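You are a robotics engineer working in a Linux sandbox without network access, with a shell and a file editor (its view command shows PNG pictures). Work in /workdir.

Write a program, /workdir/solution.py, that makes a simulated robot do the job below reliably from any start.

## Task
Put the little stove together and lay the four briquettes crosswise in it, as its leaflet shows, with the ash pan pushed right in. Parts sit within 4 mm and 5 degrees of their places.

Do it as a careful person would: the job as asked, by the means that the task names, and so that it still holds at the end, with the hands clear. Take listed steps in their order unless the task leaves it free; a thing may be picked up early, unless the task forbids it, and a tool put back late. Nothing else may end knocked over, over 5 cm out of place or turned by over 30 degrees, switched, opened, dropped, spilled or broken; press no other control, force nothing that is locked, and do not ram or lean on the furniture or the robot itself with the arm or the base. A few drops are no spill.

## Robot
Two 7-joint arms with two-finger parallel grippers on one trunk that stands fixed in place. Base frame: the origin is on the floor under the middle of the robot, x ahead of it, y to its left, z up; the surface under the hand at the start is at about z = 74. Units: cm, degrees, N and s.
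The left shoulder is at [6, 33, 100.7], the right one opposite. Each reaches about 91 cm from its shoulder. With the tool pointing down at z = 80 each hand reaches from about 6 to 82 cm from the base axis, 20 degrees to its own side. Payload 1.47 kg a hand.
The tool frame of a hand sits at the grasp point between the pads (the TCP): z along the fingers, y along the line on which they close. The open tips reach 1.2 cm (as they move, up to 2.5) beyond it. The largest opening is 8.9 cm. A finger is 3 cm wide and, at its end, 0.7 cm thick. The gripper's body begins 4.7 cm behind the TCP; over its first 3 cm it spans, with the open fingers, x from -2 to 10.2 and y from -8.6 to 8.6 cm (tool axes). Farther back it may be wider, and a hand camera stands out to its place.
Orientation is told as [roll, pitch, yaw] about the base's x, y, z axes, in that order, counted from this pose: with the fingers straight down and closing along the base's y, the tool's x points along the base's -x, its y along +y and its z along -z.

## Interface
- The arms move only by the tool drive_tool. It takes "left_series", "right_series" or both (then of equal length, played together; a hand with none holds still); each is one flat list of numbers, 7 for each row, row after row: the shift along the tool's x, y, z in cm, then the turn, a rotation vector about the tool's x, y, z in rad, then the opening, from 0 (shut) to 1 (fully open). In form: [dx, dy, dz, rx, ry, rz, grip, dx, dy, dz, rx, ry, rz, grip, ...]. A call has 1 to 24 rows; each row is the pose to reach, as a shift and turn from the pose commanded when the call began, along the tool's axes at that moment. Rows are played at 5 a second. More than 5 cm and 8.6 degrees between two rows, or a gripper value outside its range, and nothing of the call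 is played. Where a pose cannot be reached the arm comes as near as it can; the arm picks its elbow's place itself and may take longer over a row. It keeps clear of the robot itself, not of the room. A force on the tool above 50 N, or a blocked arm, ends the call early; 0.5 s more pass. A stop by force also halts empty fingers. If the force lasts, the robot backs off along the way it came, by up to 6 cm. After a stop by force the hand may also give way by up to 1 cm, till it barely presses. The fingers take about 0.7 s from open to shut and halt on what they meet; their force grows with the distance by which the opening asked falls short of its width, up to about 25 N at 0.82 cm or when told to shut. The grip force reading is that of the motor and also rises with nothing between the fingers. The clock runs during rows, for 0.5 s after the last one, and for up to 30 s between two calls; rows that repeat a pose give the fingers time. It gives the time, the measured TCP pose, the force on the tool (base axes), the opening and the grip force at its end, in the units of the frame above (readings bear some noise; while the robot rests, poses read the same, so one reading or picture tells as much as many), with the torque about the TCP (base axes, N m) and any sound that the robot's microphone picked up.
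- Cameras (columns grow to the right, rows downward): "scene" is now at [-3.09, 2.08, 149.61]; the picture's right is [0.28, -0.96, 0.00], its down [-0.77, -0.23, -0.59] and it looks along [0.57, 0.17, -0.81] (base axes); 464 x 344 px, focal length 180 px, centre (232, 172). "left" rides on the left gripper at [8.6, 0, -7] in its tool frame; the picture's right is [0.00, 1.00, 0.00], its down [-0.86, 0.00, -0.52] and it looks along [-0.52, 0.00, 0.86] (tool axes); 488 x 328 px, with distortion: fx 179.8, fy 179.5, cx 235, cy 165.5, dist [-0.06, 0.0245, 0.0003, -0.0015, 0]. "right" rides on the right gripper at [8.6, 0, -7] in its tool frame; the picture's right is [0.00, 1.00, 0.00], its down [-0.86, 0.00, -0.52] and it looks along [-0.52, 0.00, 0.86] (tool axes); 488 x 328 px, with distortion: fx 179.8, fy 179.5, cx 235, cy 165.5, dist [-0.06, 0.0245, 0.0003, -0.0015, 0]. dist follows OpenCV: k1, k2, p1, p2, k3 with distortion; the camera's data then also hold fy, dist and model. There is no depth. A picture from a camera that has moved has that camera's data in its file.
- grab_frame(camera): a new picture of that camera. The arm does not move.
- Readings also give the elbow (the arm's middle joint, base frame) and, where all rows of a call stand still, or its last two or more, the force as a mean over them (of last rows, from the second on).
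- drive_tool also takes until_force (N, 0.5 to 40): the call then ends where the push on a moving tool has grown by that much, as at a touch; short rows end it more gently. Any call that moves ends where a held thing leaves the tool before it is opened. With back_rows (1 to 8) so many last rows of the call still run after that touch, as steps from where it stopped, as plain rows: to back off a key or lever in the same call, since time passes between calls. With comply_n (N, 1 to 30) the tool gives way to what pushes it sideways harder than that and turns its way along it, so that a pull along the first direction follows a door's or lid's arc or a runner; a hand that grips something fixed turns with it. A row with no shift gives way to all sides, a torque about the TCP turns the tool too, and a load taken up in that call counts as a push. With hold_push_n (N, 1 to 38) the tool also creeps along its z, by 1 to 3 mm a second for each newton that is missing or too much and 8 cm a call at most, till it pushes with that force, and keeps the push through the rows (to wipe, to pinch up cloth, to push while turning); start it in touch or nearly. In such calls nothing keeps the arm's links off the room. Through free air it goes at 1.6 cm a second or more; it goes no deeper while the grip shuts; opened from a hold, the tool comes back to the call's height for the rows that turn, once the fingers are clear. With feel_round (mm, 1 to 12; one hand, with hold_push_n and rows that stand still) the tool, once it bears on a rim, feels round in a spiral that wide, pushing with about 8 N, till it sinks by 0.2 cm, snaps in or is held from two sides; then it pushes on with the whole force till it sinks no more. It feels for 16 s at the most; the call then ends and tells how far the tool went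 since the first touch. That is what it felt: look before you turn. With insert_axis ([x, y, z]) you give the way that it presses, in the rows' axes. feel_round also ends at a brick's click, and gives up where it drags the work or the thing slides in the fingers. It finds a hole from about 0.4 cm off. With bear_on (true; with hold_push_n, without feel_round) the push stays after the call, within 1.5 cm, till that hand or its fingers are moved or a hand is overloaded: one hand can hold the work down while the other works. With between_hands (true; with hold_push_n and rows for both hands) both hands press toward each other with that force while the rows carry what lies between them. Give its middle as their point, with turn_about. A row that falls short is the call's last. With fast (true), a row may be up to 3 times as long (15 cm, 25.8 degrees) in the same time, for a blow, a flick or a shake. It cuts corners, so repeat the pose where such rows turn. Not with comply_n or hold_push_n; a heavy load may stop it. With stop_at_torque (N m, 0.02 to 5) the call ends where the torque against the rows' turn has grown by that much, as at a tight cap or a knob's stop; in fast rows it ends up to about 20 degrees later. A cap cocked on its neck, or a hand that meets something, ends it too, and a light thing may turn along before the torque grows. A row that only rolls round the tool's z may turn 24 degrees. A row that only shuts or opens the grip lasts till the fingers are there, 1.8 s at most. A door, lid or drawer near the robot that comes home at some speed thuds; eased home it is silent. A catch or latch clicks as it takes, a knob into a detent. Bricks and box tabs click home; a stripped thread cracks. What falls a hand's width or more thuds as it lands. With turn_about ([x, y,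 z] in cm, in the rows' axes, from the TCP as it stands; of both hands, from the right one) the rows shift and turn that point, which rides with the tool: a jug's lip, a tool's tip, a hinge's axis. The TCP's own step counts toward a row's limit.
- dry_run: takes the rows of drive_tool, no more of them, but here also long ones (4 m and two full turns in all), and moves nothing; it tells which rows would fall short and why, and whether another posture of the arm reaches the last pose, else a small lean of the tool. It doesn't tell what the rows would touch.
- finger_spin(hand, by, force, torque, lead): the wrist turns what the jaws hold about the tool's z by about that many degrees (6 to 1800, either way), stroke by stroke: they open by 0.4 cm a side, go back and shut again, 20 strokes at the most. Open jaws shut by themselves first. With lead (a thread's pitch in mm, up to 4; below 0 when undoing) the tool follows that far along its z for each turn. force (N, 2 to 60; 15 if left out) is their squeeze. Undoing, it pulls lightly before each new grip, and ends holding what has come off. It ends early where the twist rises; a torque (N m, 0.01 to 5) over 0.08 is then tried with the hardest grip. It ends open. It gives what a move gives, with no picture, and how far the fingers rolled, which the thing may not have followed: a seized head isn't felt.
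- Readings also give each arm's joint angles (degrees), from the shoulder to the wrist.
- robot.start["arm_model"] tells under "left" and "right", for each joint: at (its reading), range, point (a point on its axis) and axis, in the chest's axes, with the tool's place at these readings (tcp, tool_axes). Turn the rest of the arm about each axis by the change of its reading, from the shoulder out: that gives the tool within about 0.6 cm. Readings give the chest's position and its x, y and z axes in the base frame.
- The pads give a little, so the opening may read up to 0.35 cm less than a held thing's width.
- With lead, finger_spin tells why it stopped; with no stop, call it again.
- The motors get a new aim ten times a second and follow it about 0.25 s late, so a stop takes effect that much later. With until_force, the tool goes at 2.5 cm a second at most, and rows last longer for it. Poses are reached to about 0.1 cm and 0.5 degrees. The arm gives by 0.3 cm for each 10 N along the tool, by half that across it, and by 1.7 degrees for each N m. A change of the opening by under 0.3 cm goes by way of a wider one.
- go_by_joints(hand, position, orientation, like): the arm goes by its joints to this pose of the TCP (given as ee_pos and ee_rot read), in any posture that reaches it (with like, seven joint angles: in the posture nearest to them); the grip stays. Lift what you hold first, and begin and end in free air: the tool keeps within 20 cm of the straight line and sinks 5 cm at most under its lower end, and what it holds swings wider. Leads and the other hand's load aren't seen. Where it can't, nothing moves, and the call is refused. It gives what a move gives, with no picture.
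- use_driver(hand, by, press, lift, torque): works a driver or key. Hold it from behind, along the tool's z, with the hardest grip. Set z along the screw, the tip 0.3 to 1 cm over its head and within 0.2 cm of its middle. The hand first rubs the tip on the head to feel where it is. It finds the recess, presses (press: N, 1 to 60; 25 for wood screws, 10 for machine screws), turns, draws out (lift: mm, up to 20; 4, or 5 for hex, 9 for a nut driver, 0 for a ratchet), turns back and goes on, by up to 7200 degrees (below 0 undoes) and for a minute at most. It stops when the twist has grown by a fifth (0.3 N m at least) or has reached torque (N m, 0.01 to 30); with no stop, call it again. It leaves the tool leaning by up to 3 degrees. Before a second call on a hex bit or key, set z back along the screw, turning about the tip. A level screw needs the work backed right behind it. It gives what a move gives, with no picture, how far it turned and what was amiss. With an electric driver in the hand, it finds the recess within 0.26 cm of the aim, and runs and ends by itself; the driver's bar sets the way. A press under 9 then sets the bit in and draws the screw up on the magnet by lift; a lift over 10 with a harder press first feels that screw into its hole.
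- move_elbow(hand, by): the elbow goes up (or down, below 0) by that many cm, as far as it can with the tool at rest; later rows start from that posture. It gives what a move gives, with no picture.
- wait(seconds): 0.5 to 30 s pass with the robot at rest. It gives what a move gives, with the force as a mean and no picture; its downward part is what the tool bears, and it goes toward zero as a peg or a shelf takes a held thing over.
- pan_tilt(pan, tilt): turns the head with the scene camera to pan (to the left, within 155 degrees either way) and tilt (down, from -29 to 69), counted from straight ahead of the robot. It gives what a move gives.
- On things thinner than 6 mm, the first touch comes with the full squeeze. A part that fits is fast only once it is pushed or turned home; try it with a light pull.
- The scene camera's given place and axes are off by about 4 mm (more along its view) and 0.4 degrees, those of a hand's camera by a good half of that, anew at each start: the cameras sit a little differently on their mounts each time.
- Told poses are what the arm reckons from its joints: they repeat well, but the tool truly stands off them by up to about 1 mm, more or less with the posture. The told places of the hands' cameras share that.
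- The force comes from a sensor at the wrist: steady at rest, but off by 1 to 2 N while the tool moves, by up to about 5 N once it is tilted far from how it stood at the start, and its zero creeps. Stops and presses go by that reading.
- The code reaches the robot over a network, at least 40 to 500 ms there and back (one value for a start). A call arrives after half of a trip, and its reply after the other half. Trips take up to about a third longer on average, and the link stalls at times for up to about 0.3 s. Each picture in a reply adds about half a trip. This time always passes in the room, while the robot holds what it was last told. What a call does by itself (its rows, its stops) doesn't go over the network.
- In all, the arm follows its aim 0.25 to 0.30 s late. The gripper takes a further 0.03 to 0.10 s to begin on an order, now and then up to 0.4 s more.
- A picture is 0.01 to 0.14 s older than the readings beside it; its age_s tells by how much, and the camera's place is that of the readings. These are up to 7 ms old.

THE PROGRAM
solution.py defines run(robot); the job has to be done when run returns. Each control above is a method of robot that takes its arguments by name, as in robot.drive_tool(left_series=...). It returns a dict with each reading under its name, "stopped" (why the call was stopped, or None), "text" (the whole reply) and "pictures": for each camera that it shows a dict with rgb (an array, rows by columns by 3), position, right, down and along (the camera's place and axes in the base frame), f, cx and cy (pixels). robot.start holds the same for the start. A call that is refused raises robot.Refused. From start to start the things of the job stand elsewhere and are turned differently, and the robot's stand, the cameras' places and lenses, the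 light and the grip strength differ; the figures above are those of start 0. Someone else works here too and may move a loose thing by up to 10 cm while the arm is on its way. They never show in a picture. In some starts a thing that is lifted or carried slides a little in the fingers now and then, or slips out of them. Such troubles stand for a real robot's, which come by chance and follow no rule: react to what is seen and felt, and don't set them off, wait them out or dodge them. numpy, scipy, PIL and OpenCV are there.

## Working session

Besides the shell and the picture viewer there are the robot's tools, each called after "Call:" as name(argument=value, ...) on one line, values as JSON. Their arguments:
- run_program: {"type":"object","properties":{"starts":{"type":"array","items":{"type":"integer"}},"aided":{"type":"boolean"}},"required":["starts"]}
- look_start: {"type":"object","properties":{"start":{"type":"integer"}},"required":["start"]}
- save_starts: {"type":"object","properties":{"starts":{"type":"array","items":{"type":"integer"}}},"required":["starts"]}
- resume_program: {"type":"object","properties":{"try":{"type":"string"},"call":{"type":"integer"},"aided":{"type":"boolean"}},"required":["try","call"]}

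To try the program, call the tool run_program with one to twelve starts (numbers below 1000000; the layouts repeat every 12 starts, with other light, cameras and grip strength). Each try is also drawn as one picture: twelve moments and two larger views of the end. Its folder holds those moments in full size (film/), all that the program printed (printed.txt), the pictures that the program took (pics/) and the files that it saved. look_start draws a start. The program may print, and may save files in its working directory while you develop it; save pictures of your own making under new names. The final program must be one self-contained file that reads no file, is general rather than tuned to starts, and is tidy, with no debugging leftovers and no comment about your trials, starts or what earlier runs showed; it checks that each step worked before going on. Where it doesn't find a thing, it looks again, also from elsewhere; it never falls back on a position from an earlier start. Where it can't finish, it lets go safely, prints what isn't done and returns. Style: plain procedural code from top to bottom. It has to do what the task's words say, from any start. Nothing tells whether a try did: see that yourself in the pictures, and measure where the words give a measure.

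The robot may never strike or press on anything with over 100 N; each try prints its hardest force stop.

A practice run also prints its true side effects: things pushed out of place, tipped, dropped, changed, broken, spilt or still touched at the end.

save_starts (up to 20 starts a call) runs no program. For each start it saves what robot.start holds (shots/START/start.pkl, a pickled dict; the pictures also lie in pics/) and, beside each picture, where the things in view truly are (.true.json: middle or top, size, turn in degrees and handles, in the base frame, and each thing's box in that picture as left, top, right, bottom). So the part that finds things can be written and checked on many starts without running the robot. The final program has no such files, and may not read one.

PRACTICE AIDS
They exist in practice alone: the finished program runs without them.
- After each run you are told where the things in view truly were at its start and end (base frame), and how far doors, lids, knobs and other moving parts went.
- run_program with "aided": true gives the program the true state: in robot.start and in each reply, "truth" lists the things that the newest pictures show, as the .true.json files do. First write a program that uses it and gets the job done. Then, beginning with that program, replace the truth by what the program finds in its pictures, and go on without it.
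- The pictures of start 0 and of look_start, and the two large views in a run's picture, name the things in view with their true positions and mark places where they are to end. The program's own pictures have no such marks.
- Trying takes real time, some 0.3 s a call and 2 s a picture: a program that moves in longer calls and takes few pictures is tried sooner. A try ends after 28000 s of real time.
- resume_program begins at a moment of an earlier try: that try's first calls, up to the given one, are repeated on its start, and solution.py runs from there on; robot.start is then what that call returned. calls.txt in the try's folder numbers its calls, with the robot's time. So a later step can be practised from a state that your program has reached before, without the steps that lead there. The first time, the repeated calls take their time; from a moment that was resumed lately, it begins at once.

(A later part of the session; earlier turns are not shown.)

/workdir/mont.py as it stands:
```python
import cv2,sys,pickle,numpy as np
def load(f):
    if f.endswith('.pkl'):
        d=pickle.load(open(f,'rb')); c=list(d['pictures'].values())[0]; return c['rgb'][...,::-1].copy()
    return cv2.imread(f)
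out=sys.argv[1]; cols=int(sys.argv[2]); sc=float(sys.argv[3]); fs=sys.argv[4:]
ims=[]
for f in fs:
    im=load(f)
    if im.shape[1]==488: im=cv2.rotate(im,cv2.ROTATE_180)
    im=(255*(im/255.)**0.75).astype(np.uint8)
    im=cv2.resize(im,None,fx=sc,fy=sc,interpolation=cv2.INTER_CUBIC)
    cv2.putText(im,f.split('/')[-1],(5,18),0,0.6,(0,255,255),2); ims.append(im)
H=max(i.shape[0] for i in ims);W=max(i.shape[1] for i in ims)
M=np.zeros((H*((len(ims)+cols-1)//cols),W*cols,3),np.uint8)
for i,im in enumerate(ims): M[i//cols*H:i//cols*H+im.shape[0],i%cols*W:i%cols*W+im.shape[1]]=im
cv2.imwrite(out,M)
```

View /workdir/pics/a.png

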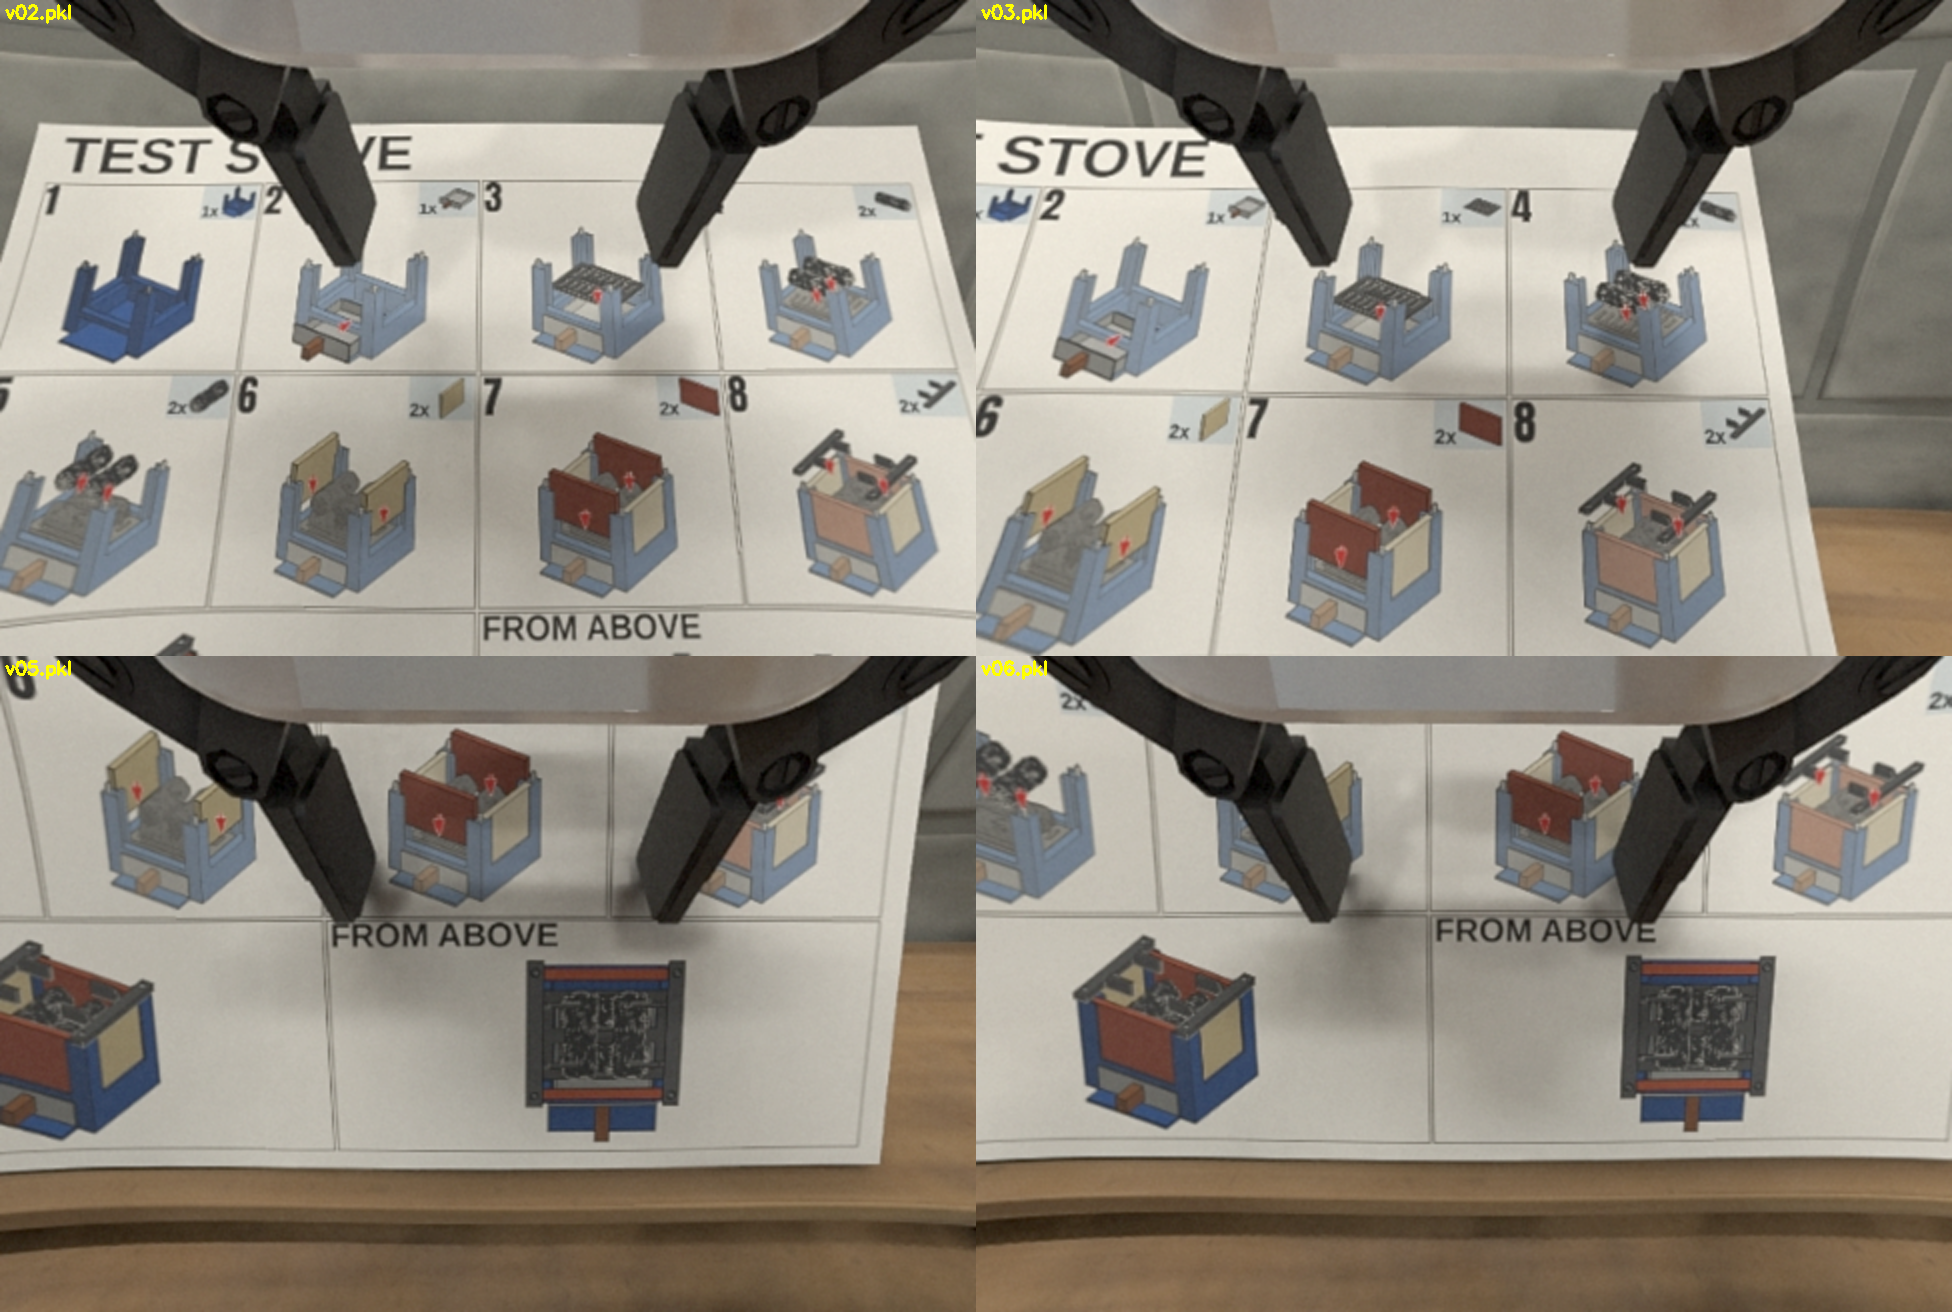

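View /workdir/pics/b.png

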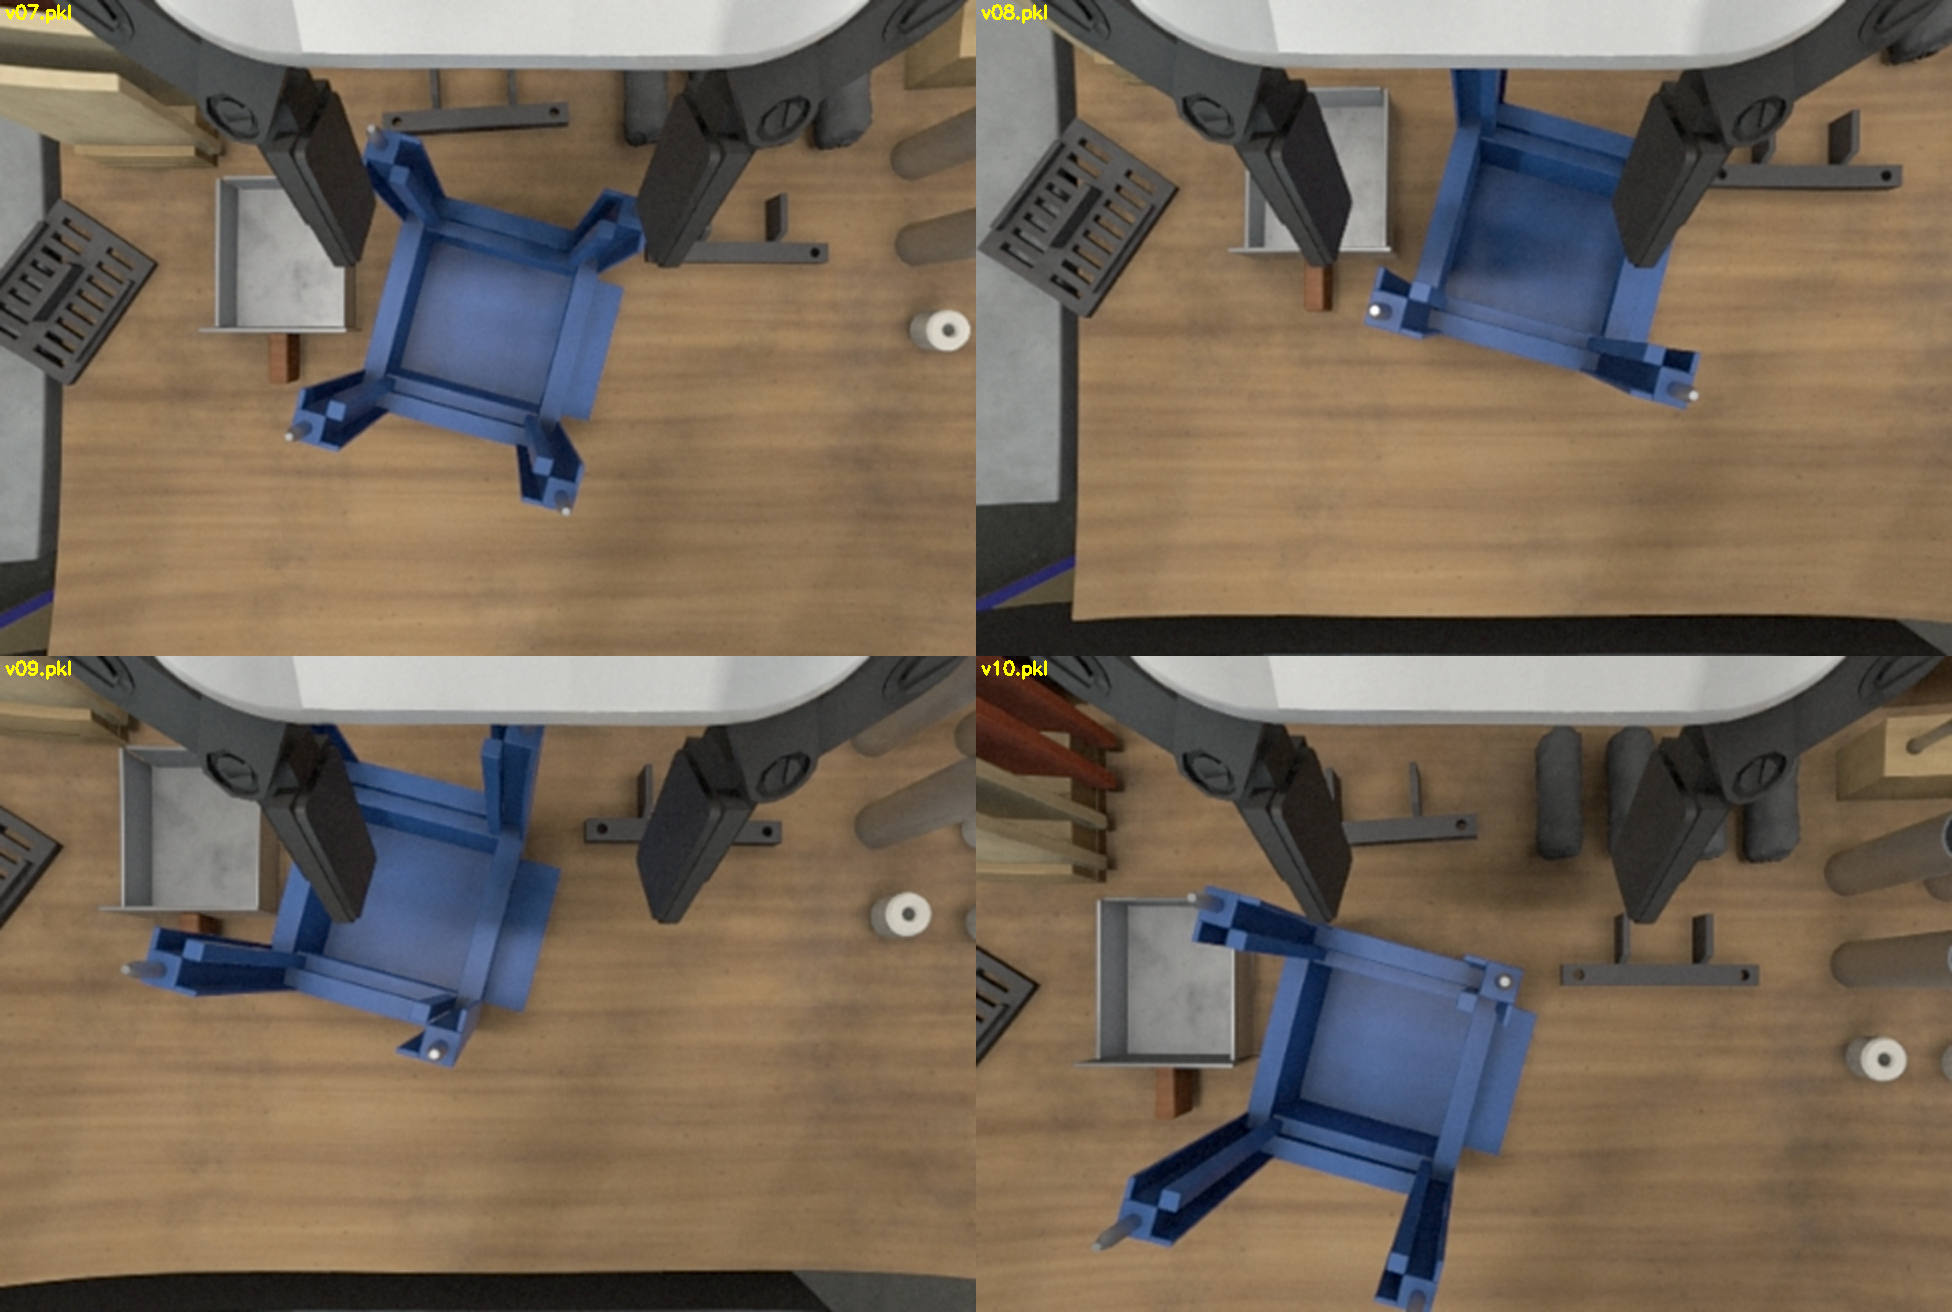

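View /workdir/pics/c.png

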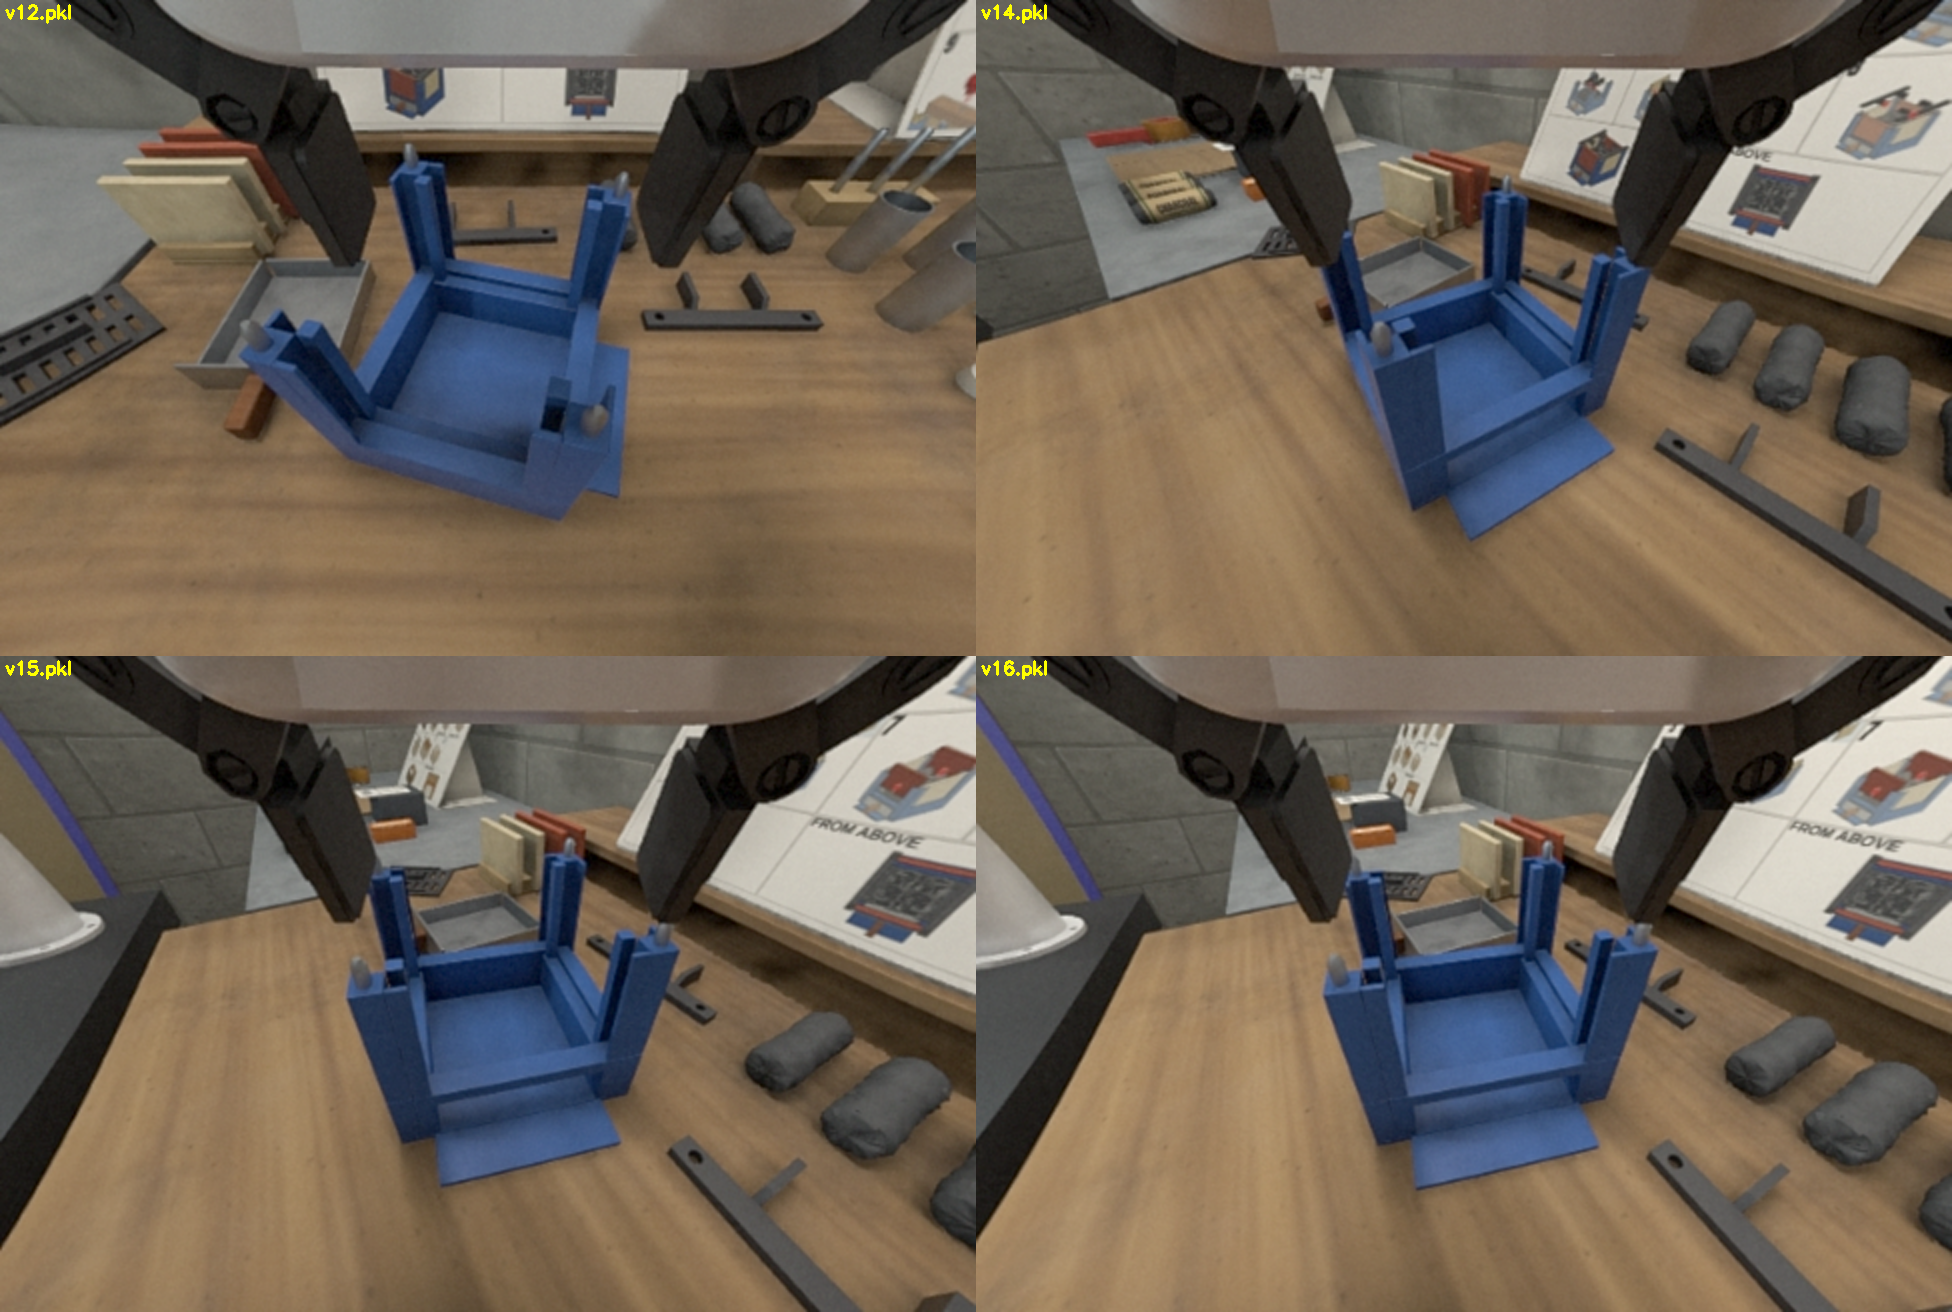

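```bash
cd /workdir; R=runs/004_start8; python3 mont.py pics/a.png 2 2 $R/v19.pkl $R/v2[012].pkl; python3 mont.py pics/b.png 2 2 $R/v2[3457].pkl;  python3 mont.py pics/c.png 2 2 $R/v2[89].pkl $R/v3[12].pkl; python3 mont.py pics/d.png 2 2 $R/v3[345].pkl $R/v13.pkl
```

```text
(no output)
```

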